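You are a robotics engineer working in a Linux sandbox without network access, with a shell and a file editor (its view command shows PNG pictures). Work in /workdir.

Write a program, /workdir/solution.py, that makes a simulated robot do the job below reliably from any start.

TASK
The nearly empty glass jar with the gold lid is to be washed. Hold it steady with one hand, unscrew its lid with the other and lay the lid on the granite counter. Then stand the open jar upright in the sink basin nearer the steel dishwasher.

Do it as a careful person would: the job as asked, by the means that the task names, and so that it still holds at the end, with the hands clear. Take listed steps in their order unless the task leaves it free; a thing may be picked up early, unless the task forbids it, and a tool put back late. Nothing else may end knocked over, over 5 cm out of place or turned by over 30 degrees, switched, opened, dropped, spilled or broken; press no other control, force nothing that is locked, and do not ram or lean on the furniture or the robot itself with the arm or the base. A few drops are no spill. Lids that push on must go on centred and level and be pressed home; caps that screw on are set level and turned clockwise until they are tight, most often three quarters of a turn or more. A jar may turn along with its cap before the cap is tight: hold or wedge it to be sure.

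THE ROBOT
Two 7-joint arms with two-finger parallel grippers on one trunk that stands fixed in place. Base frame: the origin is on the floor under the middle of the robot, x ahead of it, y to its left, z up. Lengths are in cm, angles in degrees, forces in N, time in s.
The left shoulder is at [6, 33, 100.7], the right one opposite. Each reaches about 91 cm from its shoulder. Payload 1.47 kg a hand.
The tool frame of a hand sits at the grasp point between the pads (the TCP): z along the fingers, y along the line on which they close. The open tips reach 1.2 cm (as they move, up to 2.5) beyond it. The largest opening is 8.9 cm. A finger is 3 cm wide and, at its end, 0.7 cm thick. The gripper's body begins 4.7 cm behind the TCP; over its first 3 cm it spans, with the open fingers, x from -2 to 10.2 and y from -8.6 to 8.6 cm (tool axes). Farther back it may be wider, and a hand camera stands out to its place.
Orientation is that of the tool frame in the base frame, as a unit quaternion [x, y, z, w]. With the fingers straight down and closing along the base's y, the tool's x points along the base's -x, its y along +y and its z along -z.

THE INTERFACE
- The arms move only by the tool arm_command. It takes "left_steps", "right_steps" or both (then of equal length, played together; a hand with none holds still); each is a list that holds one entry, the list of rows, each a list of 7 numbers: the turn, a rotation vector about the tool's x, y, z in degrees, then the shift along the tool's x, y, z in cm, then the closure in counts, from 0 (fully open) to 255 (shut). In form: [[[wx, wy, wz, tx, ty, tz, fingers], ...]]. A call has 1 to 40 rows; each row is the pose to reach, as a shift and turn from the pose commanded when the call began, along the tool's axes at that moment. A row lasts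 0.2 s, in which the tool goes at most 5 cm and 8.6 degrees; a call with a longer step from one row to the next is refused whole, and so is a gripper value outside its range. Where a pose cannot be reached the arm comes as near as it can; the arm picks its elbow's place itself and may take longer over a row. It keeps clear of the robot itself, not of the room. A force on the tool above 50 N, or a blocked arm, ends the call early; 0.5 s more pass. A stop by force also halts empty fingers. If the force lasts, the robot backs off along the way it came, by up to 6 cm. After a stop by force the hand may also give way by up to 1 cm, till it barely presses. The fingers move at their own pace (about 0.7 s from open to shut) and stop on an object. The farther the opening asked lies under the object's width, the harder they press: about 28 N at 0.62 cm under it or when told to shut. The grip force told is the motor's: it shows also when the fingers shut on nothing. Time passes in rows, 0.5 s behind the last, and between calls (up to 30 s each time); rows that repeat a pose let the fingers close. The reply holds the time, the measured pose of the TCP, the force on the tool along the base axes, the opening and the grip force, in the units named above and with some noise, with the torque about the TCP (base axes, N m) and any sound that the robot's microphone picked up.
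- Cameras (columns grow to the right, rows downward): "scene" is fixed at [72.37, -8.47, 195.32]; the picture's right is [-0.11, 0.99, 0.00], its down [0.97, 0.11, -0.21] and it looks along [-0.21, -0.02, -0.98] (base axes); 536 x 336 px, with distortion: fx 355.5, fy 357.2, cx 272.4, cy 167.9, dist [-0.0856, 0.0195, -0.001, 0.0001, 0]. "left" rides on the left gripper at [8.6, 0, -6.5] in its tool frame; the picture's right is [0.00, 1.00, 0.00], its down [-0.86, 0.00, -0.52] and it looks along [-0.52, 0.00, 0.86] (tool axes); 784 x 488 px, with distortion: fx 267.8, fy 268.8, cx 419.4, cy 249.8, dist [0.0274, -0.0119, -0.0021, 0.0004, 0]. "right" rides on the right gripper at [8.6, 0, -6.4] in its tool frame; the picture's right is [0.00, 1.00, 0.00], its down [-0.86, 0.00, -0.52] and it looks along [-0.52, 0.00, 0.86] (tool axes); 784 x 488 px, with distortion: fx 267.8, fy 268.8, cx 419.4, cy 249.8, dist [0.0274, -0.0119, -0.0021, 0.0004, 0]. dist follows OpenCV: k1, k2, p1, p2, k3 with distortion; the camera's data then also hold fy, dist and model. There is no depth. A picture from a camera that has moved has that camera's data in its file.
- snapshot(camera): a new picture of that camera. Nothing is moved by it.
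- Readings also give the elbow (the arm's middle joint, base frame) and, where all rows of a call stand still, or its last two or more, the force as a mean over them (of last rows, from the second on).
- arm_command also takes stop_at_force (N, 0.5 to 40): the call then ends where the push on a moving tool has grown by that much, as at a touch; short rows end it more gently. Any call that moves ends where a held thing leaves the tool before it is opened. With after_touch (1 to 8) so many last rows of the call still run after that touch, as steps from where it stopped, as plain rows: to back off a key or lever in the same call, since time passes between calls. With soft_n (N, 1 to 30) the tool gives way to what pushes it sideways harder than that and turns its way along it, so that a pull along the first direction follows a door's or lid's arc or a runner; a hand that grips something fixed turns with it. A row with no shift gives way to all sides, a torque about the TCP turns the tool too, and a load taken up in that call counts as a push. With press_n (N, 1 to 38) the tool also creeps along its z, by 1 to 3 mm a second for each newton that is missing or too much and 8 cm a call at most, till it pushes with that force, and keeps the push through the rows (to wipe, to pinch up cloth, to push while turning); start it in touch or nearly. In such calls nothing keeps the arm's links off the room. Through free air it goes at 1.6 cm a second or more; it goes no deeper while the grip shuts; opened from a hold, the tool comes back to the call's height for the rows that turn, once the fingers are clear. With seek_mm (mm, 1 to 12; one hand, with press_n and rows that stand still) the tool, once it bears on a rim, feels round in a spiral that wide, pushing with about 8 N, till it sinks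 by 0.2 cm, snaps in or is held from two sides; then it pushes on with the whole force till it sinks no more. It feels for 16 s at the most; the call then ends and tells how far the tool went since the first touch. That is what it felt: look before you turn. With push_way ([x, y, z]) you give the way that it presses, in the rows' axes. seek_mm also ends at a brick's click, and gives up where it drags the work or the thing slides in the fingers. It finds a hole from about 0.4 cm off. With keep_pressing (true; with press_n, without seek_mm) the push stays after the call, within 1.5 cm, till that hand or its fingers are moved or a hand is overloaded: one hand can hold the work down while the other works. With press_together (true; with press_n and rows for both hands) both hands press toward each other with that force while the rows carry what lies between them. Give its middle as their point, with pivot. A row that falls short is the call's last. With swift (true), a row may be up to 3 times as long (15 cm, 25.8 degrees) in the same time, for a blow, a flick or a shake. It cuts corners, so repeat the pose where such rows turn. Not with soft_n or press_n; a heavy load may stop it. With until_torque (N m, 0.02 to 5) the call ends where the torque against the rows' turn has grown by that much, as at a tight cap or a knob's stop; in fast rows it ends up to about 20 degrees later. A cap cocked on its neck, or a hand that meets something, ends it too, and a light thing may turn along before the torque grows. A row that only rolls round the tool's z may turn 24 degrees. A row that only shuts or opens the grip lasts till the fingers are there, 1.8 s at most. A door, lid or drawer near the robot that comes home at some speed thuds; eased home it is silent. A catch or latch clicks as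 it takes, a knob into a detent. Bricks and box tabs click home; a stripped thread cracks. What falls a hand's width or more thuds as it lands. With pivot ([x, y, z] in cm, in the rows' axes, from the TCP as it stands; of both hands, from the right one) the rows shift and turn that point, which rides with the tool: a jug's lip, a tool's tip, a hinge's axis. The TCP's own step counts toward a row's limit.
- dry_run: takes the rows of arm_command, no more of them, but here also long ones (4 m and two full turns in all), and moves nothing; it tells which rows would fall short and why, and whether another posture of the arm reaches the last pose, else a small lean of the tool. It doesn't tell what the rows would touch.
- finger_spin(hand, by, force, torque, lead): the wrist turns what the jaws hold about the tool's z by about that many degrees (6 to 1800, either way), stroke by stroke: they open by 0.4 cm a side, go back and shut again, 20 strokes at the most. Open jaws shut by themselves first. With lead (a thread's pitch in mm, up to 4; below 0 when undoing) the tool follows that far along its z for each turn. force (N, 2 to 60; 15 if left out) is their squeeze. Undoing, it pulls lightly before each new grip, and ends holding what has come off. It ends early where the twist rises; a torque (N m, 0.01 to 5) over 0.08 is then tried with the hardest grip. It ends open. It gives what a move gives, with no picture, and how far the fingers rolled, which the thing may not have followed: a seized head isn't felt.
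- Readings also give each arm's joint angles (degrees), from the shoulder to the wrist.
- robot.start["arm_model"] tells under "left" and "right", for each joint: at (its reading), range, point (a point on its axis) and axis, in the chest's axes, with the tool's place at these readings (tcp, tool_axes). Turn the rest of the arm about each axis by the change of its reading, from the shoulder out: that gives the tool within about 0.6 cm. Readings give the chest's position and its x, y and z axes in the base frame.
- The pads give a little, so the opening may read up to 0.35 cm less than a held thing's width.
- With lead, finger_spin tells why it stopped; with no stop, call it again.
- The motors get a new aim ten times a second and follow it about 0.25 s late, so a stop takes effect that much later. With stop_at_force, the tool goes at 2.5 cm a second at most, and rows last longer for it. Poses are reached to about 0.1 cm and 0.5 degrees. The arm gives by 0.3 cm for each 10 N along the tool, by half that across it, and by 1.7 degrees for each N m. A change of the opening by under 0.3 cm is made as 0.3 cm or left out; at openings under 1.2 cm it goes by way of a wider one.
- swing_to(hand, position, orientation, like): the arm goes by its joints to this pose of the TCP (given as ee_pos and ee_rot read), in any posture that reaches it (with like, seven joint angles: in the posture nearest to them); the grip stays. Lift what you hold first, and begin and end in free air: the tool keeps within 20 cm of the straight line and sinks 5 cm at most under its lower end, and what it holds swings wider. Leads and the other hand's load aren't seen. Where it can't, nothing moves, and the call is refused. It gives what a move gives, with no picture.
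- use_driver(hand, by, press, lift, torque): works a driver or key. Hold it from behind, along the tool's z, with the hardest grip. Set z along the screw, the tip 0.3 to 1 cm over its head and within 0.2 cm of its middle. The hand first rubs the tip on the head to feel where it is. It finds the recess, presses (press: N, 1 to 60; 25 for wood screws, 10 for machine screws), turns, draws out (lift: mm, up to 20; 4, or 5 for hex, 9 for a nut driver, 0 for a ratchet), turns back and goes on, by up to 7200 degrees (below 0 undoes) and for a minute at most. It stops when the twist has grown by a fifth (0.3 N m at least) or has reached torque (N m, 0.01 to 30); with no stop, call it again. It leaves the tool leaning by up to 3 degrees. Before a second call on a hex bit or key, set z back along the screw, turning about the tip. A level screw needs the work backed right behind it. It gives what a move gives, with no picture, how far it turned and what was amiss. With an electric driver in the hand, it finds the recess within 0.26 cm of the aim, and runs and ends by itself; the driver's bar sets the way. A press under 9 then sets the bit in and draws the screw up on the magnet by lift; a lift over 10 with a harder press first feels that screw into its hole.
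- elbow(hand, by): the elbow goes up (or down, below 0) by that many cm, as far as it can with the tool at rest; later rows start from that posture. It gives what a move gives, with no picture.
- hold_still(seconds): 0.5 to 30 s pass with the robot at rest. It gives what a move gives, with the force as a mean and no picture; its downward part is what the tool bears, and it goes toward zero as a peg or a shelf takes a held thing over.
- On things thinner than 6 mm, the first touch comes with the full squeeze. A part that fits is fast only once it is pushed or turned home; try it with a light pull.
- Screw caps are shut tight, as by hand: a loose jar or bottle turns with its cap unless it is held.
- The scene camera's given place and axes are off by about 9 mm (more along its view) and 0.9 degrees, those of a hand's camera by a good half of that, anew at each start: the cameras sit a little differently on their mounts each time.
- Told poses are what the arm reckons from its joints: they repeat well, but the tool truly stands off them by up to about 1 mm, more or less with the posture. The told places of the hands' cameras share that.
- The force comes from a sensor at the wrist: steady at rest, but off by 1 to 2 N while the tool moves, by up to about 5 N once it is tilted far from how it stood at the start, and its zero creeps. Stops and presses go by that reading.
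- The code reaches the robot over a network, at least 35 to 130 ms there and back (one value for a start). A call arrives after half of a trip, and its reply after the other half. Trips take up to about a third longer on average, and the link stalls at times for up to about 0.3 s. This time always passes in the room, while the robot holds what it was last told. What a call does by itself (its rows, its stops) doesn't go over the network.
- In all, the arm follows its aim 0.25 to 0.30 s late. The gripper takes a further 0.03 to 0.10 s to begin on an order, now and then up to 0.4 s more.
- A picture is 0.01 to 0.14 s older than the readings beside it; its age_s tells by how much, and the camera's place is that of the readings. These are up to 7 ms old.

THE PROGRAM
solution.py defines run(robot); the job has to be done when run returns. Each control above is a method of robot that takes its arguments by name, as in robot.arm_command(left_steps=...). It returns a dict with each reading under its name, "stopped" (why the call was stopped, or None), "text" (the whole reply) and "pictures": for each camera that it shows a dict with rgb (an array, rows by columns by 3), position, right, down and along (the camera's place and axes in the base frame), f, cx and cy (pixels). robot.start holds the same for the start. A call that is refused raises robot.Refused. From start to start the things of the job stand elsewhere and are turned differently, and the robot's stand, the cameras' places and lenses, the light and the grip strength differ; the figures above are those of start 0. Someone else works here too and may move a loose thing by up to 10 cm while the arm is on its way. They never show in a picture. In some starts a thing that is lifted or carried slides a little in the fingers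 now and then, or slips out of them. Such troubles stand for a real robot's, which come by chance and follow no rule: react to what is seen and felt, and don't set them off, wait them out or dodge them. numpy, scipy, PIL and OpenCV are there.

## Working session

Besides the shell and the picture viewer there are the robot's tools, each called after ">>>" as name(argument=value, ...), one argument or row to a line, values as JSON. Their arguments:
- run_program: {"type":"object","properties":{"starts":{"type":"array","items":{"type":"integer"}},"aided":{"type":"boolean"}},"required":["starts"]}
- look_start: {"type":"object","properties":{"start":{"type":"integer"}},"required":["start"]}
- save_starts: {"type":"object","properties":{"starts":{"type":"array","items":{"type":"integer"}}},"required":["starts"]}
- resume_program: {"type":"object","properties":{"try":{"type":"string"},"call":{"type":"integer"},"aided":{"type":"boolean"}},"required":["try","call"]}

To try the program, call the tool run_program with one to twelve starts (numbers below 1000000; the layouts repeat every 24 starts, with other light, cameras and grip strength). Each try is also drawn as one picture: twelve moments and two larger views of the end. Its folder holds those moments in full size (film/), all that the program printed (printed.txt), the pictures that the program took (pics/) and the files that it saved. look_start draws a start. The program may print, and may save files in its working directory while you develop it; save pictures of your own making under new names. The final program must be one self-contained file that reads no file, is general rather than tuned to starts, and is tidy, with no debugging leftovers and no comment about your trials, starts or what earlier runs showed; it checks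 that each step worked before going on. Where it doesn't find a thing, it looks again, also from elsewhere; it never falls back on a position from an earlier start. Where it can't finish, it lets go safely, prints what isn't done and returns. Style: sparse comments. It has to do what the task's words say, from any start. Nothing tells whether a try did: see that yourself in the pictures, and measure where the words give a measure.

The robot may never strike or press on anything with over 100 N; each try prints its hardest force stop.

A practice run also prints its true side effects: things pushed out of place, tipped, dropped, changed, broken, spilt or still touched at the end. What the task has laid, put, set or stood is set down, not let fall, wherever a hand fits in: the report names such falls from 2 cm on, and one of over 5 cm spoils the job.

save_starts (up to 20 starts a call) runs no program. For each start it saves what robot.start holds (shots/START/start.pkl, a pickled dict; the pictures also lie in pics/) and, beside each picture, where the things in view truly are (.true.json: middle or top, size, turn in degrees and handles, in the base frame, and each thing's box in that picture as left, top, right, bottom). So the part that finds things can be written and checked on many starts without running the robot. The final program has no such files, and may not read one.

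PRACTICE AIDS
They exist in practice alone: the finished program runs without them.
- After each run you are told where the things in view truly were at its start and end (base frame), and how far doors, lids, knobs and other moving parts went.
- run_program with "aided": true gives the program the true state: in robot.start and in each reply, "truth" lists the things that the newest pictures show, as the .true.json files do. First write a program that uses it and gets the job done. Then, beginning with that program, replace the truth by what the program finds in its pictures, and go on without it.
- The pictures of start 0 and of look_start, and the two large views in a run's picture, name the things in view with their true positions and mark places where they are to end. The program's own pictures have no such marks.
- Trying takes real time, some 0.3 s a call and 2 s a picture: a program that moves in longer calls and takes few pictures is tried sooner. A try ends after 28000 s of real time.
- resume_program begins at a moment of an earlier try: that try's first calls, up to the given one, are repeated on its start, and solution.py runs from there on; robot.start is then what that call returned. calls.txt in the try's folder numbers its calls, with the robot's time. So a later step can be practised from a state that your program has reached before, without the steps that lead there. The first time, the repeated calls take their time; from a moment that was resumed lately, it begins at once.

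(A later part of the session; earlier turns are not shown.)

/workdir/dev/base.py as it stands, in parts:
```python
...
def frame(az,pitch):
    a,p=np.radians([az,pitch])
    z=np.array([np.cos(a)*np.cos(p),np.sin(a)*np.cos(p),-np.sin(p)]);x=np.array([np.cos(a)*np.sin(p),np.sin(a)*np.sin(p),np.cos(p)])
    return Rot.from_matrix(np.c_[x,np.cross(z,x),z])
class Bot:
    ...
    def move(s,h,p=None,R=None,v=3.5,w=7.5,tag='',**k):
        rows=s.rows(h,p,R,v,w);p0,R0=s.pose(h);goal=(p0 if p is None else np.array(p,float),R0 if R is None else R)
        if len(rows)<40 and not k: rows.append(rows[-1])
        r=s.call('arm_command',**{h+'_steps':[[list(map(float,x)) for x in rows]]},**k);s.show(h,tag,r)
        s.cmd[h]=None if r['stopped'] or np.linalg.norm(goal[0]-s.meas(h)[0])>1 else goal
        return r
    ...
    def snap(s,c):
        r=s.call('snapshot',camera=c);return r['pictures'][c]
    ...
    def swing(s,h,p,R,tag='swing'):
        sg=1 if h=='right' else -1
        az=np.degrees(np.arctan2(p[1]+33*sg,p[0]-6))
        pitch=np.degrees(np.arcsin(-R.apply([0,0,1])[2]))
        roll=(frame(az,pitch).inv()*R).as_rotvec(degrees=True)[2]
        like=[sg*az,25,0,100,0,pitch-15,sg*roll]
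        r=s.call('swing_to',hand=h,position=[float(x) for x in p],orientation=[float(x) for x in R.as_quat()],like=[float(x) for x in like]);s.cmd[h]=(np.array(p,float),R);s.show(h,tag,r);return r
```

```bash
cd /workdir; cat dev/vis.py; cat dev/data.py; cat dev/t1.py; cat dev/t2.py; cat dev/kin.py; cat dev/tr.sh; cat dev/mont.py
```

```text
import cv2
import numpy as np
from scipy import ndimage
from scipy.optimize import least_squares
from scipy.spatial.transform import Rotation

UP = np.array([0.0, 0.0, 1.0])
LID_RADIUS = 3.05
JAR_HEIGHT = 11.6


class View:
    """A picture with its camera; fix is the mount's error (cm, rad) in the camera's axes."""

    def __init__(self, camera, picture, fix=np.zeros(6)):
        self.camera, self.picture = camera, picture
        self.rgb = picture["rgb"]
        self.focal = np.array([picture["f"], picture.get("fy", picture["f"])])
        self.middle = np.array([picture["cx"], picture["cy"]])
        self.dist = np.array(picture.get("dist", np.zeros(5)), float)
        told = np.array([picture[k] for k in ("right", "down", "along")], float)
        self.origin = np.array(picture["position"]) + fix[:3] @ told
        self.axes = Rotation.from_rotvec(fix[3:]).as_matrix() @ told

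    def fixed(self, fix):
        return View(self.camera, self.picture, fix)

    def project(self, points):
        local = (points - self.origin) @ self.axes.T
        depth = np.maximum(local[..., 2], 1e-3)
        x, y = local[..., 0] / depth, local[..., 1] / depth
        k1, k2, p1, p2, k3 = self.dist
        r2 = x * x + y * y
        gain = 1 + r2 * (k1 + r2 * (k2 + r2 * k3))
        bent = np.stack([x * gain + 2 * p1 * x * y + p2 * (r2 + 2 * x * x),
                         y * gain + p1 * (r2 + 2 * y * y) + 2 * p2 * x * y], -1)
        return np.where((r2 < 3.6)[..., None], bent * self.focal + self.middle, -1e3)

    def sample(self, points):
        """Colours (0 to 1) at a 2-D array of points, and which of these are in the picture."""
        uv = self.project(points).astype(np.float32)
        rows, cols = self.rgb.shape[:2]
        seen = (uv >= 0).all(-1) & (uv[..., 0] <= cols - 1) & (uv[..., 1] <= rows - 1)
        colours = cv2.remap(self.rgb, uv, None, cv2.INTER_LINEAR).astype(np.float32) / 255
        return colours, seen

    def slide(self, points, z):
        """Where the lines of sight through points meet the height z."""
        rays = points - self.origin
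        return self.origin + rays * (z - self.origin[2]) / rays[..., 2:]


def grid(x0, x1, y0, y1, z, step):
    x, y = np.meshgrid(np.arange(x0, x1, step), np.arange(y0, y1, step), indexing="ij")
    return np.stack([x, y, np.full_like(x, z)], -1)


def calibrate(views, z, box):
    """Matches the granite's speckle between views; gives each camera's fix and the counter's height."""
    step = 0.15
    plane = grid(*box, z, step)
    sift, found = cv2.SIFT_create(2500), []
    for view in views:
        colours, seen = view.sample(plane)
        grey = (colours.mean(-1) * 255).astype(np.uint8)
        keys = sift.detect(grey, ndimage.binary_erosion(seen, iterations=8).astype(np.uint8))
        keys = {key.pt: key for key in keys}.values()
        for key in keys:
            key.angle = 0
        keys, words = sift.compute(grey, list(keys))
        places = np.array([plane[0, 0] + [(k.pt[1] - 0.25) * step, (k.pt[0] - 0.25) * step, 0] for k in keys])
        found.append((places, words))
    pairs = []
    for i, (places_i, words_i) in enumerate(found):
        for j, (places_j, words_j) in enumerate(found[:i]):
            if min(len(places_i), len(places_j)) < 20:
                continue
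            good = [(m.queryIdx, m.trainIdx) for m, n in cv2.BFMatcher().knnMatch(words_i, words_j, k=2)
                    if m.distance < 0.75 * n.distance]
            a, b = places_i[[g[0] for g in good]], places_j[[g[1] for g in good]]
            near = np.linalg.norm(a - b, axis=1) < 8
            if near.sum() >= 12:
                keep = np.flatnonzero(near)[:250]
                pairs.append([i, j, (a[keep] - views[i].origin) @ views[i].axes.T,
                              (b[keep] - views[j].origin) @ views[j].axes.T])
    if not pairs:
        return None
    cameras = sorted({view.camera for view in views})
    spread = np.tile([0.35] * 3 + [0.006] * 3, len(cameras))

    def fixes(x):
        return dict(zip(cameras, (x[1:] * spread).reshape(-1, 6)))

    def gaps(x):
        fix = fixes(x)
        now = [view.fixed(fix[view.camera]) for view in views]
        land = lambda k, rays: now[k].slide(now[k].origin + rays @ now[k].axes, x[0])[:, :2]
        return [land(i, a) - land(j, b) for i, j, a, b in pairs]

    x = np.r_[z, np.zeros(len(spread))]
    for tolerance in (1.0, 0.3, 0.1):
        x = least_squares(lambda x: np.r_[np.concatenate(gaps(x)).ravel(), 0.15 * tolerance ** 0.5 * x[1:]],
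                          x, loss="cauchy", f_scale=tolerance).x
    agree = [int((np.linalg.norm(gap, axis=1) < 0.25).sum()) for gap in gaps(x)]
    return fixes(x), x[0], [(p[0], p[1], n) for p, n in zip(pairs, agree)]


def ramp(values, low, high):
    return np.clip((values - low) / (high - low), 0, 1)


def goldness(colours):
    hue, saturation, value = np.moveaxis(cv2.cvtColor(colours, cv2.COLOR_RGB2HSV), -1, 0)
    rich = ramp(saturation, 0.55, 0.8) * ramp(hue, 20, 27) * ramp(value, 0.08, 0.16)
    glaring = ramp(saturation, 0.12, 0.3) * ramp(hue, 38, 44) * ramp(colours[..., 1], 0.72, 0.85)
    return np.maximum(rich, glaring) * ramp(hue, 75, 65)


def band(inner, outer, step):
    n = int(outer / step) + 1
    radius = np.hypot(*np.mgrid[-n:n + 1, -n:n + 1]) * step
    kernel = ((radius >= inner) & (radius <= outer)).astype(np.float32)
    return kernel / kernel.sum()


def lid_scores(view, plane, step):
    colours, seen = view.sample(plane)
    gold = goldness(colours)
    inside = cv2.filter2D(gold, -1, band(0, LID_RADIUS - 0.3, step))
    around = cv2.filter2D(gold, -1, band(LID_RADIUS + 0.4, LID_RADIUS + 1.4, step))
    return (inside - around) * seen


def fit_lid(view, guess):
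    """Fits the lid's top edge where it stands out from the background: middle, radius, share that fits."""
    middle = np.array(guess, float)
    angles = np.radians(np.arange(0, 360, 5))
    spokes = np.c_[np.cos(angles), np.sin(angles), 0 * angles]
    away = (middle - view.origin) / (view.origin[2] - middle[2])
    spokes = spokes[spokes @ away > -0.06]
    for reach in (1.2, 0.6):
        radii = LID_RADIUS + np.arange(-reach - 0.3, reach + 0.3, 0.04)
        colours, seen = view.sample(middle + spokes[:, None] * radii[:, None])
        fall = -ndimage.gaussian_filter1d(goldness(colours), 3, axis=1, order=1)
        clear = seen.all(1) & (fall.max(1) > 0.025)
        if clear.sum() < 12:
            return None
        edge = (middle + spokes * radii[fall.argmax(1), None])[clear, :2]
        middle[:2] = least_squares(lambda c: np.linalg.norm(edge - c, axis=1) - LID_RADIUS,
                                   middle[:2], loss="cauchy", f_scale=0.1).x
    free = least_squares(lambda c: np.linalg.norm(edge - c[:2], axis=1) - c[2],
                         [*middle[:2], LID_RADIUS], loss="cauchy", f_scale=0.1)
    return middle, free.x[2], (np.abs(free.fun) < 0.15).sum() / len(spokes)


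def hsv(colours):
    return np.moveaxis(cv2.cvtColor(colours, cv2.COLOR_RGB2HSV), -1, 0)


def granite(view, plane, step):
    """Where the plane shows bare speckled stone."""
    colours, seen = view.sample(plane)
    shade = np.log(colours.mean(-1) + 0.04)
    speckle = np.abs(ndimage.gaussian_filter(shade, 0.15 / step) - ndimage.median_filter(shade, int(1.8 / step) | 1))
    return (ndimage.uniform_filter((speckle > 0.08).astype(np.float32), int(2.2 / step) | 1) > 0.33) & seen


def enamel(view, plane, step):
    """Where the plane shows something smooth, pale and bright."""
    colours, seen = view.sample(plane)
    colours = cv2.GaussianBlur(colours, (0, 0), 0.2 / step)
    _, saturation, value = hsv(colours)
    pale = (saturation < 0.33) & (value > 0.5 * np.percentile(value[seen], 90)) & seen
    return ndimage.binary_opening(pale, np.ones((int(2 / step),) * 2))
import json,glob,os,cv2,numpy as np,pickle
def load(run):
    log=json.load(open(run+'/log.json'));out=[]
    files=sorted(glob.glob(run+'/pics/*.png'));st=[f for f in files if os.path.basename(f).startswith('000')];rest=[f for f in files if f not in st]
    def pic(f):
        p=json.load(open(f[:-4]+'.json'));p={k:(np.array(v) if isinstance(v,list) else v) for k,v in p.items()};p['rgb']=cv2.imread(f)[:,:,::-1].copy();return p
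    def T(t): return {x['name']:x for x in t}
    for f in st: out.append(dict(tag='start',cam=f[:-4].split('_')[-1],truth=T(log[0]['truth']),pic=pic(f),file=f))
    for l,f in zip(log[1:],rest):
        p=pic(f);assert np.allclose(p['position'],l['pos'],atol=.02),(f,l['tag'])
        out.append(dict(tag=l['tag'],cam=l['cam'],truth=T(l['truth']),pic=p,file=f))
    return out
def lid_of(d):
    T=d['truth']
    if 'lid' in T: return np.array(T['lid']['centre'])+[0,0,.72]
    return np.array(T['apple butter jar']['centre'])+[0,0,6.0]
import sys,time;sys.path.insert(0,'dev')
from data import *;from vis import *
np.set_printoptions(precision=2,suppress=True,linewidth=220)
tags=[('B','right'),('A','right'),('C1','right'),('C2','right'),('watch','right'),('L1','left'),('held','right'),('above','right'),('laid','right')]
ERR=[]
for run in sorted(glob.glob('runs/01[23]_*')):
    if run.endswith('012_start11'): continue
    D=load(run);G=lambda tag,cam:[d for d in D if d['tag']==tag and d['cam']==cam][0]
    t=time.time()
    fix,z,n=calibrate([View(c,G(t_,c)['pic']) for t_,c in [('start','right'),('B','right'),('A','right'),('start','left'),('L1','left')]],90.0,(52,100,-62,-6))
    print(run[5:],'z %.2f'%z,fix['right'][:3],np.degrees(fix['right'][3:]),[x[2] for x in n],'%.1fs'%(time.time()-t))
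    row=[]
    for tag,cam in tags:
        d=G(tag,cam);v=View(cam,d['pic'],fix[cam]);c=lid_of(d);zz=z+c[2]-91.5
        pl=grid(c[0]-12,c[0]+12,c[1]-12,c[1]+12,zz,.25);s=lid_scores(v,pl,.25);k=np.unravel_index(s.argmax(),s.shape)
        f=fit_lid(v,pl[k]);row.append([np.nan]*5 if f is None else [*(f[0]-c)[:2],f[1],f[2],s.max()])
    ERR.append(row)
ERR=np.array(ERR)
for i,t in enumerate(tags): print(t,'mean',np.nanmean(ERR[:,i],0),'sd',np.nanstd(ERR[:,i],0),'min',np.nanmin(ERR[:,i],0),'max',np.nanmax(ERR[:,i],0),np.isnan(ERR[:,i,0]).sum())
import sys,time;sys.path.insert(0,'dev')
from data import *;from vis import *
rows=[]
for run in ['runs/012_start1','runs/012_start12','runs/012_start5','runs/013_start6','runs/013_start4']:
    D=load(run);G=lambda tag,cam:[d for d in D if d['tag']==tag and d['cam']==cam][0]
    fix,z,n=calibrate([View(c,G(t_,c)['pic']) for t_,c in [('start','right'),('B','right'),('A','right'),('start','left')]],90.0,(52,100,-62,-6))
    row=[]
    for t_,c in [('B','right'),('A','right'),('watch','right')]:
        v=View(c,G(t_,c)['pic'],fix[c]);pl=grid(40,110,-70,60,z,.25);im=v.sample(pl)[0].copy()
        g=granite(v,pl,.25);e=enamel(v,pl,.25);im[g]=im[g]*.6+[0,.4,0];im[e]=im[e]*.6+[0,0,.4];row.append(im)
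    rows.append(np.hstack(row))
cv2.imwrite('dev/m.png',(np.vstack(rows)[:,:,::-1]*255).astype('u1'))
import pickle, numpy as np
from scipy.spatial.transform import Rotation as Rot
from scipy.optimize import least_squares
S=pickle.load(open('shots/0/start.pkl','rb'))
class Arm:
    def __init__(s,side,S=S):
        m=S['arm_model'][side];s.at=np.array(m['at']);s.rng=np.array(m['range']);s.pt=np.array(m['point']);s.ax=np.array(m['axis']);s.ax/=np.linalg.norm(s.ax,axis=1)[:,None]
        s.tcp=np.array(m['tcp']);s.R=np.array(m['tool_axes']).T;s.c=np.array(S['chest position'])
    def fk(s,q):
        R=np.eye(3);t=s.c.copy();pts=[]
        Rs=Rot.from_rotvec(s.ax*np.radians(q-s.at)[:,None]).as_matrix()
        for i in range(7):
            pts.append(R@s.pt[i]+t)
            t=t+R@(s.pt[i]-Rs[i]@s.pt[i]);R=R@Rs[i]
        return R@s.tcp+t,R@s.R,np.array(pts)
    def ik(s,p,R,q0,w=0.002):
        q0=np.clip(q0,s.rng[:,0]+1,s.rng[:,1]-1)
        def f(q):
            P,Q,_=s.fk(q);return np.r_[P-p,Rot.from_matrix(Q@R.T).as_rotvec()*30,w*(q-q0)]
        r=least_squares(f,q0,bounds=(s.rng[:,0],s.rng[:,1]));return r.x,np.linalg.norm(r.fun[:6])
def frame(az,pitch,roll=0):
    a,p=np.radians([az,pitch]);z=np.array([np.cos(a)*np.cos(p),np.sin(a)*np.cos(p),-np.sin(p)]);x=np.array([np.cos(a)*np.sin(p),np.sin(a)*np.sin(p),np.cos(p)])
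    return np.c_[x,np.cross(z,x),z]@Rot.from_euler('z',roll,degrees=True).as_matrix()
if __name__=='__main__':
    np.set_printoptions(precision=1,suppress=True,linewidth=200)
    L,Rr=Arm('left'),Arm('right')
    def show(n,A,p,R,q0):
        q,e=A.ik(np.array(p,float),R,np.array(q0,float));_,_,pts=A.fk(q);print(n,p,'err %.2f'%e,q,'elbow',pts[3],'wrist',pts[4])
    for p in [(60,-22,102),(58,-25,102),(65,-35,93),(70,-35,93)]:
        for az in (0,90,180): show('R down az%d'%az,Rr,p,frame(az,90),[0,20,0,110,0,90,0])
    for p,az in [((58,-24,96),-47),((58,-14,96),-42),((58,-24,96),-30)]:
        for pit in (0,10): show('L side',L,p,frame(az,pit),[40,40,0,80,0,-50,0])
    for pit in (55,60,65,70):
        show('L top %d'%pit,L,(58,-24,100),frame(-47,pit),[40,40,0,120,0,50,0])
        show('L sink %d'%pit,L,(75,15,83),frame(-14,pit),[10,40,0,120,0,50,0])
    for p in [(90.4,-25.7,99),(61,-26,99),(82,-14,99)]:
        for pit in (20,30,40): show('R side %d'%pit,Rr,p,frame(np.degrees(np.arctan2(p[1]+33,p[0]-6)),pit),[0,40,0,100,0,0,0])
#!/bin/bash
sed "s/'//g; s/, /,/g; s/\[\] \[[^]]*\] \[[^]]*\]$//; s/the force on the tool changed.*got//; s/; the commanded pose.*//" $1 | cut -c1-${2:-190}
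import sys,cv2,numpy as np
out=sys.argv[1];cols=int(sys.argv[2]);sc=float(sys.argv[3]);ims=[]
for f in sys.argv[4:]:
    im=cv2.imread(f);im=cv2.resize(im,(int(784*sc),int(488*sc)),interpolation=cv2.INTER_AREA);cv2.putText(im,'/'.join(f.split('/')[-3::2]),(3,14),0,.5,(0,255,0),1);ims.append(im)
while len(ims)%cols: ims.append(ims[0]*0)
cv2.imwrite(out,np.vstack([np.hstack(ims[i:i+cols]) for i in range(0,len(ims),cols)]))
```

View /workdir/start0/pics/000_scene.png

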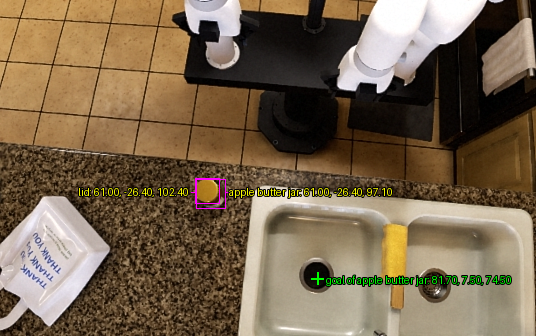

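```bash
cd /workdir; ls runs/013_start6 runs/013_start6/pics; python3 dev/mont.py dev/m.png 4 0.6 runs/013_start6/pics/*.png; dev/tr.sh runs/013_start6/trace.txt 170
```

```text
runs/013_start6:
calls.txt
film
film.png
log.json
pics
printed.txt
solution.py
trace.txt

runs/013_start6/pics:
000_left.json
000_left.png
000_right.json
000_right.png
000_scene.json
000_scene.png
002_right.json
002_right.png
005_right.json
005_right.png
007_right.json
007_right.png
009_right.json
009_right.png
022_right.json
022_right.png
026_left.json
026_left.png
028_left.json
028_left.png
032_right.json
032_right.png
035_right.json
035_right.png
066_right.json
066_right.png
074_right.json
074_right.png
076_right.json
076_right.png
081_left.json
081_left.png
084_left.json
084_left.png
086_left.json
086_left.png
089_left.json
089_left.png
091_left.json
091_left.png
094_left.json
094_left.png
097_left.json
097_left.png
B r 2.0 [56.06,-30.05,116.52] F [-0.4,-0.4,-0.3] Mz -0.03 8.88 0.0 [(jar,[74.6,-31.9,97.1],0),(lid,[74.6,-31.9,102.4],0)]  
A r 5.0 [52.04,-28.01,115.49] F [0.5,-0.8,0.4] Mz 0.08 8.88 0.2 [(jar,[74.6,-31.9,97.1],0),(lid,[74.6,-31.9,102.4],0)]  
C1 r 7.1 [64.61,-32.1,107.52] F [0.7,-0.8,0.6] Mz 0.09 8.88 0.1 [(jar,[74.6,-31.9,97.1],0),(lid,[74.6,-31.9,102.4],0)]  
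C2 r 8.7 [67.07,-32.06,99.42] F [0.4,-0.6,0.4] Mz 0.07 8.88 0.0 [(jar,[74.6,-31.9,97.1],0),(lid,[74.6,-31.9,102.4],0)]  
in r 10.7 [74.1,-31.91,99.45] F [0.3,-0.5,0.5] Mz 0.07 8.88 0.0 [(jar,[74.6,-31.9,97.1],0),(lid,[74.6,-31.9,102.4],0)]  
grip r 12.3 [74.08,-31.94,99.47] F [0.3,-0.9,0.7] Mz 0.07 7.13 27.8 [(jar,[74.6,-31.9,97.2],0),(lid,[74.6,-31.9,102.4],0)]  
lift r 13.8 [74.09,-31.88,100.99] F [0.6,-0.5,-1.7] Mz 0.05 7.13 27.7 [(jar,[74.6,-31.8,98.6],0),(lid,[74.6,-31.8,103.9],0)]  
carry r 16.9 [57.94,-19.66,100.95] F [0.8,-0.7,-1.7] Mz 0.11 7.13 27.6 [(jar,[58.5,-19.5,98.6],0),(lid,[58.5,-19.5,103.8],0)]  
down r 19.4 [58.04,-19.65,99.53] F [0.5,-0.8,0.2] Mz 0.09 7.13 28.0 [(jar,[58.6,-19.5,97.2],0),(lid,[58.5,-19.4,102.4],0)] stopped in row 9 (right hand): the force on the
grip r 20.6 [58.04,-19.65,99.52] F [0.5,-0.5,0.5] Mz 0.07 8.88 0.1 [(jar,[58.6,-19.5,97.1],0),(lid,[58.6,-19.5,102.4],0)]  
out r 22.3 [51.24,-21.31,99.52] F [0.5,-0.5,0.5] Mz 0.08 8.88 0.2 [(jar,[58.6,-19.5,97.1],0),(lid,[58.6,-19.5,102.4],0)]  
up r 23.9 [51.27,-21.33,108.54] F [0.5,-0.6,0.3] Mz 0.08 8.88 0.1 [(jar,[58.6,-19.5,97.1],0),(lid,[58.6,-19.5,102.4],0)]  
watch r 26.0 [56.44,-35.45,112.5] F [0.2,-0.2,-0.1] Mz 0.01 8.88 0.1 [(jar,[58.6,-19.5,97.1],0),(lid,[58.6,-19.5,102.4],0)]  
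L0 l 29.6 [44.42,-5.35,117.45] F [-0.7,1.0,-1.0] Mz -0.04 8.88 0.0 [(jar,[58.6,-19.5,97.1],0),(lid,[58.6,-19.5,102.4],0)]  
L1 l 31.5 [50.75,-11.71,106.43] F [-1.1,1.4,-0.9] Mz -0.03 8.88 0.0 [(jar,[58.6,-19.5,97.1],0),(lid,[58.6,-19.5,102.4],0)]  
L2 l 33.1 [52.87,-13.89,97.97] F [-2.4,1.4,-1.4] Mz 0.1 8.88 0.0 [(jar,[58.6,-19.5,97.1],0),(lid,[58.6,-19.5,102.4],0)]  
Lin l 35.4 [58.28,-19.16,97.99] F [-2.2,1.3,-1.5] Mz 0.09 8.88 0.0 [(jar,[58.6,-19.5,97.1],0),(lid,[58.6,-19.5,102.4],0)]  
grip l 37.2 [58.27,-19.16,98.0] F [-2.1,1.4,-1.5] Mz 0.08 7.08 28.2 [(jar,[58.6,-19.5,97.1],0),(lid,[58.6,-19.5,102.4],0)]  
above r 41.4 [58.56,-19.44,113.46] F [-0.1,0.0,0.1] Mz 0.0 8.88 0.0 [(jar,[58.6,-19.5,97.1],0),(lid,[58.6,-19.5,102.4],0)]  
back r 43.5 [58.52,-19.52,103.67] F [0.3,0.0,-0.1] Mz 0.01 8.88 0.0 [(jar,[58.6,-19.5,97.1],0),(lid,[58.6,-19.5,102.4],0)]  
grip r 45.3 [58.57,-19.49,103.74] F [0.3,0.5,-0.2] Mz -0.03 6.07 27.5 [(jar,[58.5,-19.5,97.2],0),(lid,[58.5,-19.5,102.4],0)]  
turn r 48.3 [58.57,-19.53,103.82] F [0.2,-0.2,0.3] Mz -0.02 6.07 28.1 [(jar,[58.6,-19.5,97.1],0),(lid,[58.6,-19.5,102.5],0)]  
pull r 49.8 [58.59,-19.53,104.17] F [0.6,-0.5,-5.8] Mz -0.04 6.07 28.3 [(jar,[58.6,-19.5,97.5],0),(lid,[58.6,-19.5,102.8],0)]  
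rest r 51.3 [58.58,-19.5,103.83] F [0.5,-0.6,-0.7] Mz -0.01 6.07 27.4 [(jar,[58.6,-19.5,97.2],0),(lid,[58.6,-19.5,102.5],0)]  
grip r 52.4 [58.57,-19.49,103.74] F [0.0,-0.1,0.0] Mz 0.0 7.49 0.0 [(jar,[58.6,-19.5,97.2],0),(lid,[58.6,-19.5,102.5],0)]  
back r 55.5 [58.54,-19.53,103.74] F [-0.1,0.0,0.1] Mz 0.0 7.49 0.1 [(jar,[58.6,-19.5,97.2],0),(lid,[58.6,-19.5,102.5],0)]  
grip r 57.1 [58.58,-19.49,103.78] F [0.7,0.3,-0.1] Mz 0.0 6.12 27.9 [(jar,[58.6,-19.5,97.2],0),(lid,[58.5,-19.5,102.5],0)]  
turn r 60.1 [58.55,-19.52,103.9] F [-0.6,-0.2,0.3] Mz -0.03 6.12 28.2 [(jar,[58.6,-19.5,97.2],0),(lid,[58.6,-19.5,102.6],0)]  
pull r 61.4 [58.55,-19.54,104.15] F [-0.8,-1.6,-5.0] Mz 0.0 6.12 27.4 [(jar,[58.6,-19.5,97.4],0),(lid,[58.6,-19.5,102.9],0)]  
rest r 62.7 [58.54,-19.51,103.88] F [-1.7,0.3,-0.8] Mz -0.01 6.12 28.1 [(jar,[58.6,-19.5,97.2],0),(lid,[58.6,-19.5,102.6],0)]  
grip r 63.7 [58.58,-19.5,103.84] F [0.3,-0.3,-0.1] Mz -0.01 7.51 0.1 [(jar,[58.5,-19.5,97.1],0),(lid,[58.5,-19.5,102.6],0)]  
back r 66.8 [58.57,-19.47,103.85] F [0.0,-0.3,0.0] Mz 0.0 7.51 0.0 [(jar,[58.5,-19.5,97.2],0),(lid,[58.5,-19.5,102.6],0)]  
grip r 68.6 [58.58,-19.48,103.87] F [0.1,-0.1,0.3] Mz -0.01 6.12 27.9 [(jar,[58.5,-19.5,97.1],0),(lid,[58.5,-19.5,102.6],0)]  
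turn r 71.7 [58.53,-19.52,103.93] F [-0.1,-0.6,0.2] Mz -0.03 6.12 27.8 [(jar,[58.6,-19.5,97.1],0),(lid,[58.6,-19.5,102.7],0)]  
pull r 73.2 [58.54,-19.53,104.29] F [-0.7,-0.9,-6.3] Mz -0.01 6.12 27.8 [(jar,[58.6,-19.5,97.5],0),(lid,[58.6,-19.5,103.0],0)]  
rest r 74.6 [58.55,-19.55,103.95] F [-0.9,-1.0,-0.1] Mz -0.01 6.12 27.2 [(jar,[58.6,-19.5,97.2],0),(lid,[58.6,-19.5,102.7],0)]  
grip r 75.7 [58.57,-19.51,103.91] F [0.1,0.2,0.2] Mz -0.01 7.51 0.0 [(jar,[58.6,-19.5,97.2],0),(lid,[58.6,-19.5,102.7],0)]  
back r 78.8 [58.59,-19.5,103.94] F [0.1,-0.1,0.0] Mz -0.01 7.51 0.1 [(jar,[58.6,-19.5,97.2],0),(lid,[58.6,-19.5,102.7],0)]  
grip r 80.6 [58.59,-19.52,103.97] F [0.3,-0.3,-0.1] Mz -0.01 6.12 28.0 [(jar,[58.6,-19.5,97.2],0),(lid,[58.6,-19.5,102.7],0)]  
turn r 83.7 [58.58,-19.51,104.0] F [-0.3,-0.7,-0.2] Mz -0.01 6.12 27.7 [(jar,[58.6,-19.5,97.1],0),(lid,[58.6,-19.4,102.7],0)]  
pull r 84.9 [58.57,-19.48,104.54] F [0.1,-0.1,-0.1] Mz -0.01 6.12 27.4 [(jar,[58.6,-19.5,97.1],0),(lid,[58.6,-19.4,103.3],0)]  
off r 86.4 [58.57,-19.45,106.79] F [0.0,-0.5,0.0] Mz -0.01 6.12 28.4 [(jar,[58.6,-19.5,97.1],0),(lid,[58.6,-19.4,105.5],0)]  
lid r 88.8 [64.43,-33.56,106.68] F [0.3,-0.3,0.1] Mz -0.01 6.12 27.7 [(jar,[58.5,-19.5,97.2],0),(lid,[64.5,-33.5,105.4],0)]  
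lid r 90.7 [64.33,-33.49,94.99] F [0.0,-0.1,0.1] Mz 0.0 6.12 28.3 [(jar,[58.6,-19.5,97.2],0),(lid,[64.4,-33.4,93.7],0)]  
lid r 93.1 [64.37,-33.51,93.61] F [-0.2,-0.2,1.0] Mz -0.01 6.12 27.8 [(jar,[58.6,-19.5,97.2],0),(lid,[64.4,-33.5,92.3],0)] stopped in row 9 (right hand): the force on the
grip r 94.3 [64.37,-33.51,93.61] F [0.0,-0.2,0.3] Mz 0.0 8.88 0.2 [(jar,[58.5,-19.5,97.2],0),(lid,[64.4,-33.5,92.2],0)]  
up r 96.2 [64.33,-33.53,108.51] F [0.2,0.1,0.1] Mz 0.0 8.88 0.2 [(jar,[58.6,-19.5,97.1],0),(lid,[64.4,-33.5,92.2],0)]  
watch r 98.5 [56.41,-35.48,112.48] F [0.0,-0.5,-0.2] Mz 0.03 8.88 0.1 [(jar,[58.5,-19.5,97.2],0),(lid,[64.4,-33.5,92.2],0)]  
grip l 99.7 [58.24,-19.18,98.02] F [-2.2,1.3,-1.6] Mz 0.1 8.88 0.1 [(jar,[58.6,-19.5,97.1],0),(lid,[64.4,-33.5,92.2],0)]  
 l 101.2 [57.52,-18.49,100.47] F [-1.9,1.2,-1.5] Mz 0.08 8.88 0.1 [(jar,[58.6,-19.5,97.1],0),(lid,[64.4,-33.5,92.2],0)]  
 l 103.4 [57.96,-18.84,102.5] F [-0.3,0.5,-0.2] Mz -0.01 8.88 0.2 [(jar,[58.6,-19.5,97.1],0),(lid,[64.4,-33.5,92.2],0)]  
 l 105.5 [58.42,-19.29,99.45] F [-0.4,0.4,0.1] Mz 0.0 8.88 0.1 [(jar,[58.6,-19.5,97.1],0),(lid,[64.4,-33.5,92.2],0)]  
grip l 107.0 [58.41,-19.3,99.48] F [-0.5,0.2,0.2] Mz 0.02 7.13 28.1 [(jar,[58.6,-19.5,97.1],0),(lid,[64.4,-33.5,92.2],0)]  
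jar l 108.5 [58.39,-19.3,103.51] F [-0.4,0.5,-2.2] Mz 0.0 7.13 28.4 [(jar,[58.6,-19.5,101.2],0),(lid,[64.4,-33.5,92.2],0)]  
jar l 111.9 [75.42,4.68,103.43] F [-0.2,1.0,-2.1] Mz -0.05 7.13 27.8 [(jar,[75.6,4.6,101.1],0),(lid,[64.4,-33.5,92.2],0)]  
jar l 114.5 [75.36,4.65,85.46] F [-0.2,0.6,-1.7] Mz -0.03 7.13 27.9 [(jar,[75.6,4.5,83.1],0),(lid,[64.4,-33.5,92.2],0)]  
jar l 118.3 [75.37,4.65,82.48] F [-0.3,0.4,-1.5] Mz -0.01 7.13 27.6 [(jar,[75.6,4.5,80.2],0),(lid,[64.4,-33.5,92.2],0)] stopped in row 15 (left hand): the force on the to
grip l 119.5 [75.39,4.65,82.5] F [-0.2,0.5,0.2] Mz -0.02 8.88 0.0 [(jar,[75.6,4.5,80.1],0),(lid,[64.4,-33.5,92.2],0)]  
up l 121.8 [73.53,5.38,103.52] F [-0.5,0.5,0.3] Mz -0.01 8.88 0.1 [(jar,[75.6,4.5,80.1],0),(lid,[64.4,-33.5,92.2],0)]  
```

View /workdir/dev/m.png

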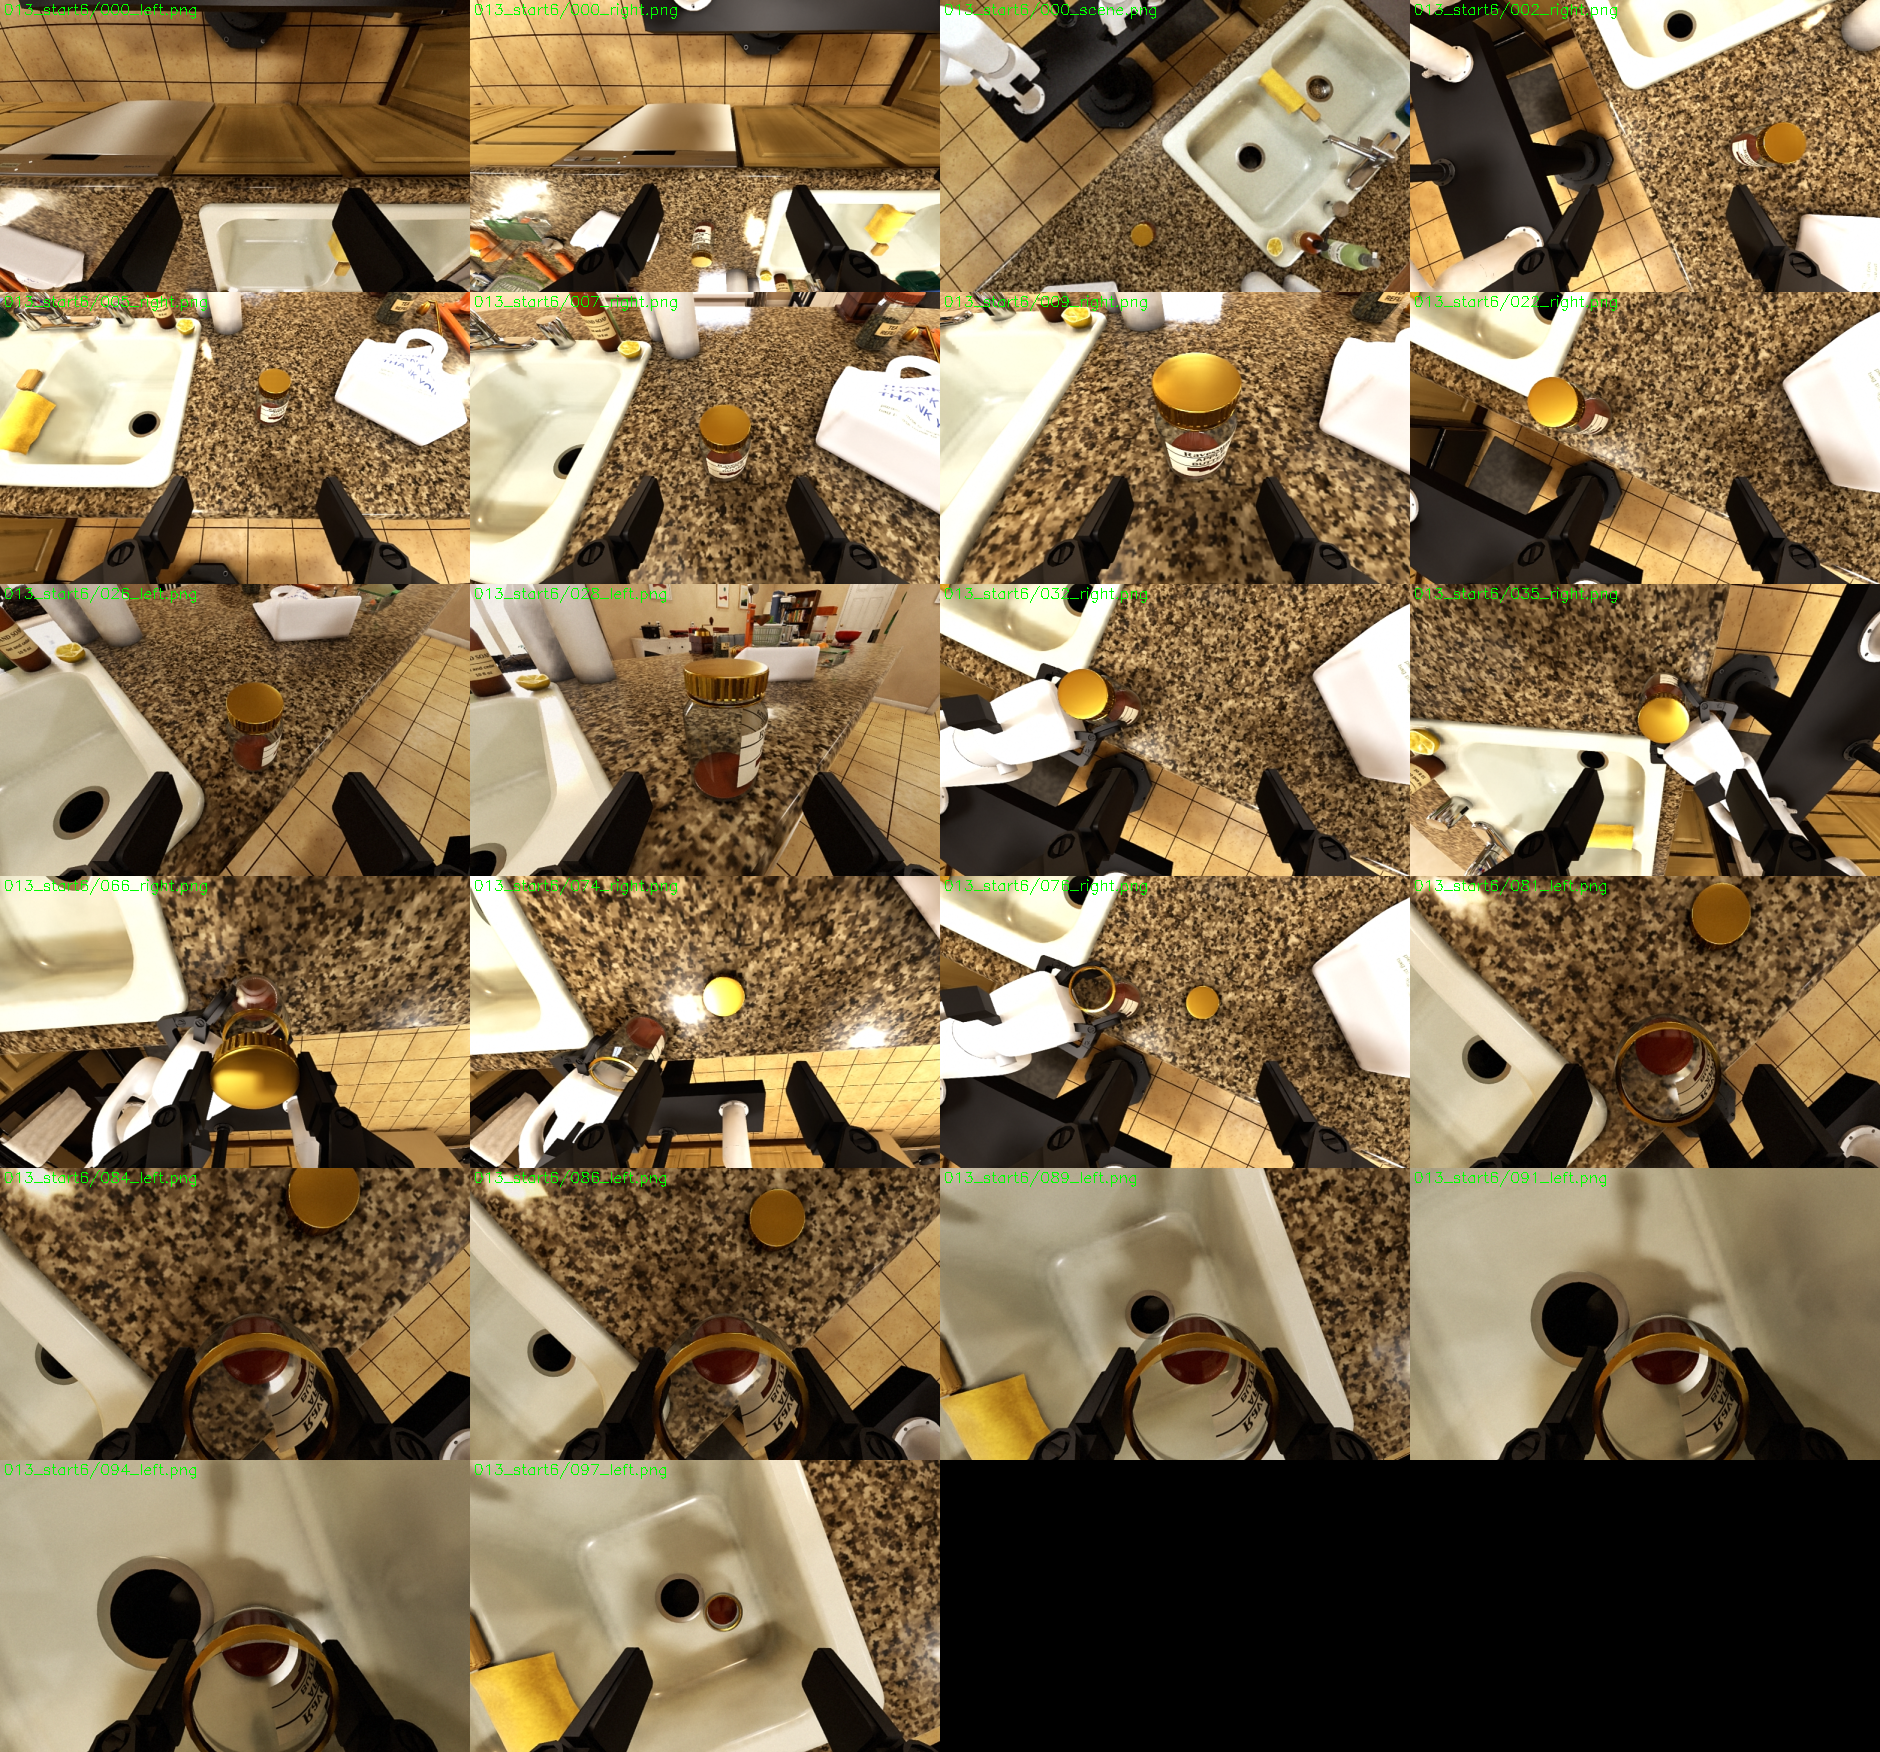

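```bash
cd /workdir; cat > dev/e6.py <<'E'
import json
def run(robot):
    b=Bot(robot);b.show=lambda *a:None
    LOG=[dict(tag='start',truth=b.s['truth'])]
    def look(c,tag):
        p=b.snap(c);LOG.append(dict(tag=tag,cam=c,truth=b.s['truth'],pos=list(p['position'])))
    b.swing('right',[56,-30,117],frame(65,55));look('right','B')
    b.move('right',[52,-28,116],frame(0,35));look('right','A')
    b.swing('left',[52,18,119],frame(-10,40));look('left','S')
    b.move('left',[56,6,117],frame(-45,45));look('left','S2')
    print(b.s['left_joint angles'],b.s['right_joint angles'])
    json.dump(LOG,open('log.json','w'))
E
cat dev/base.py dev/e6.py > solution.py
```

```text
(no output)
```

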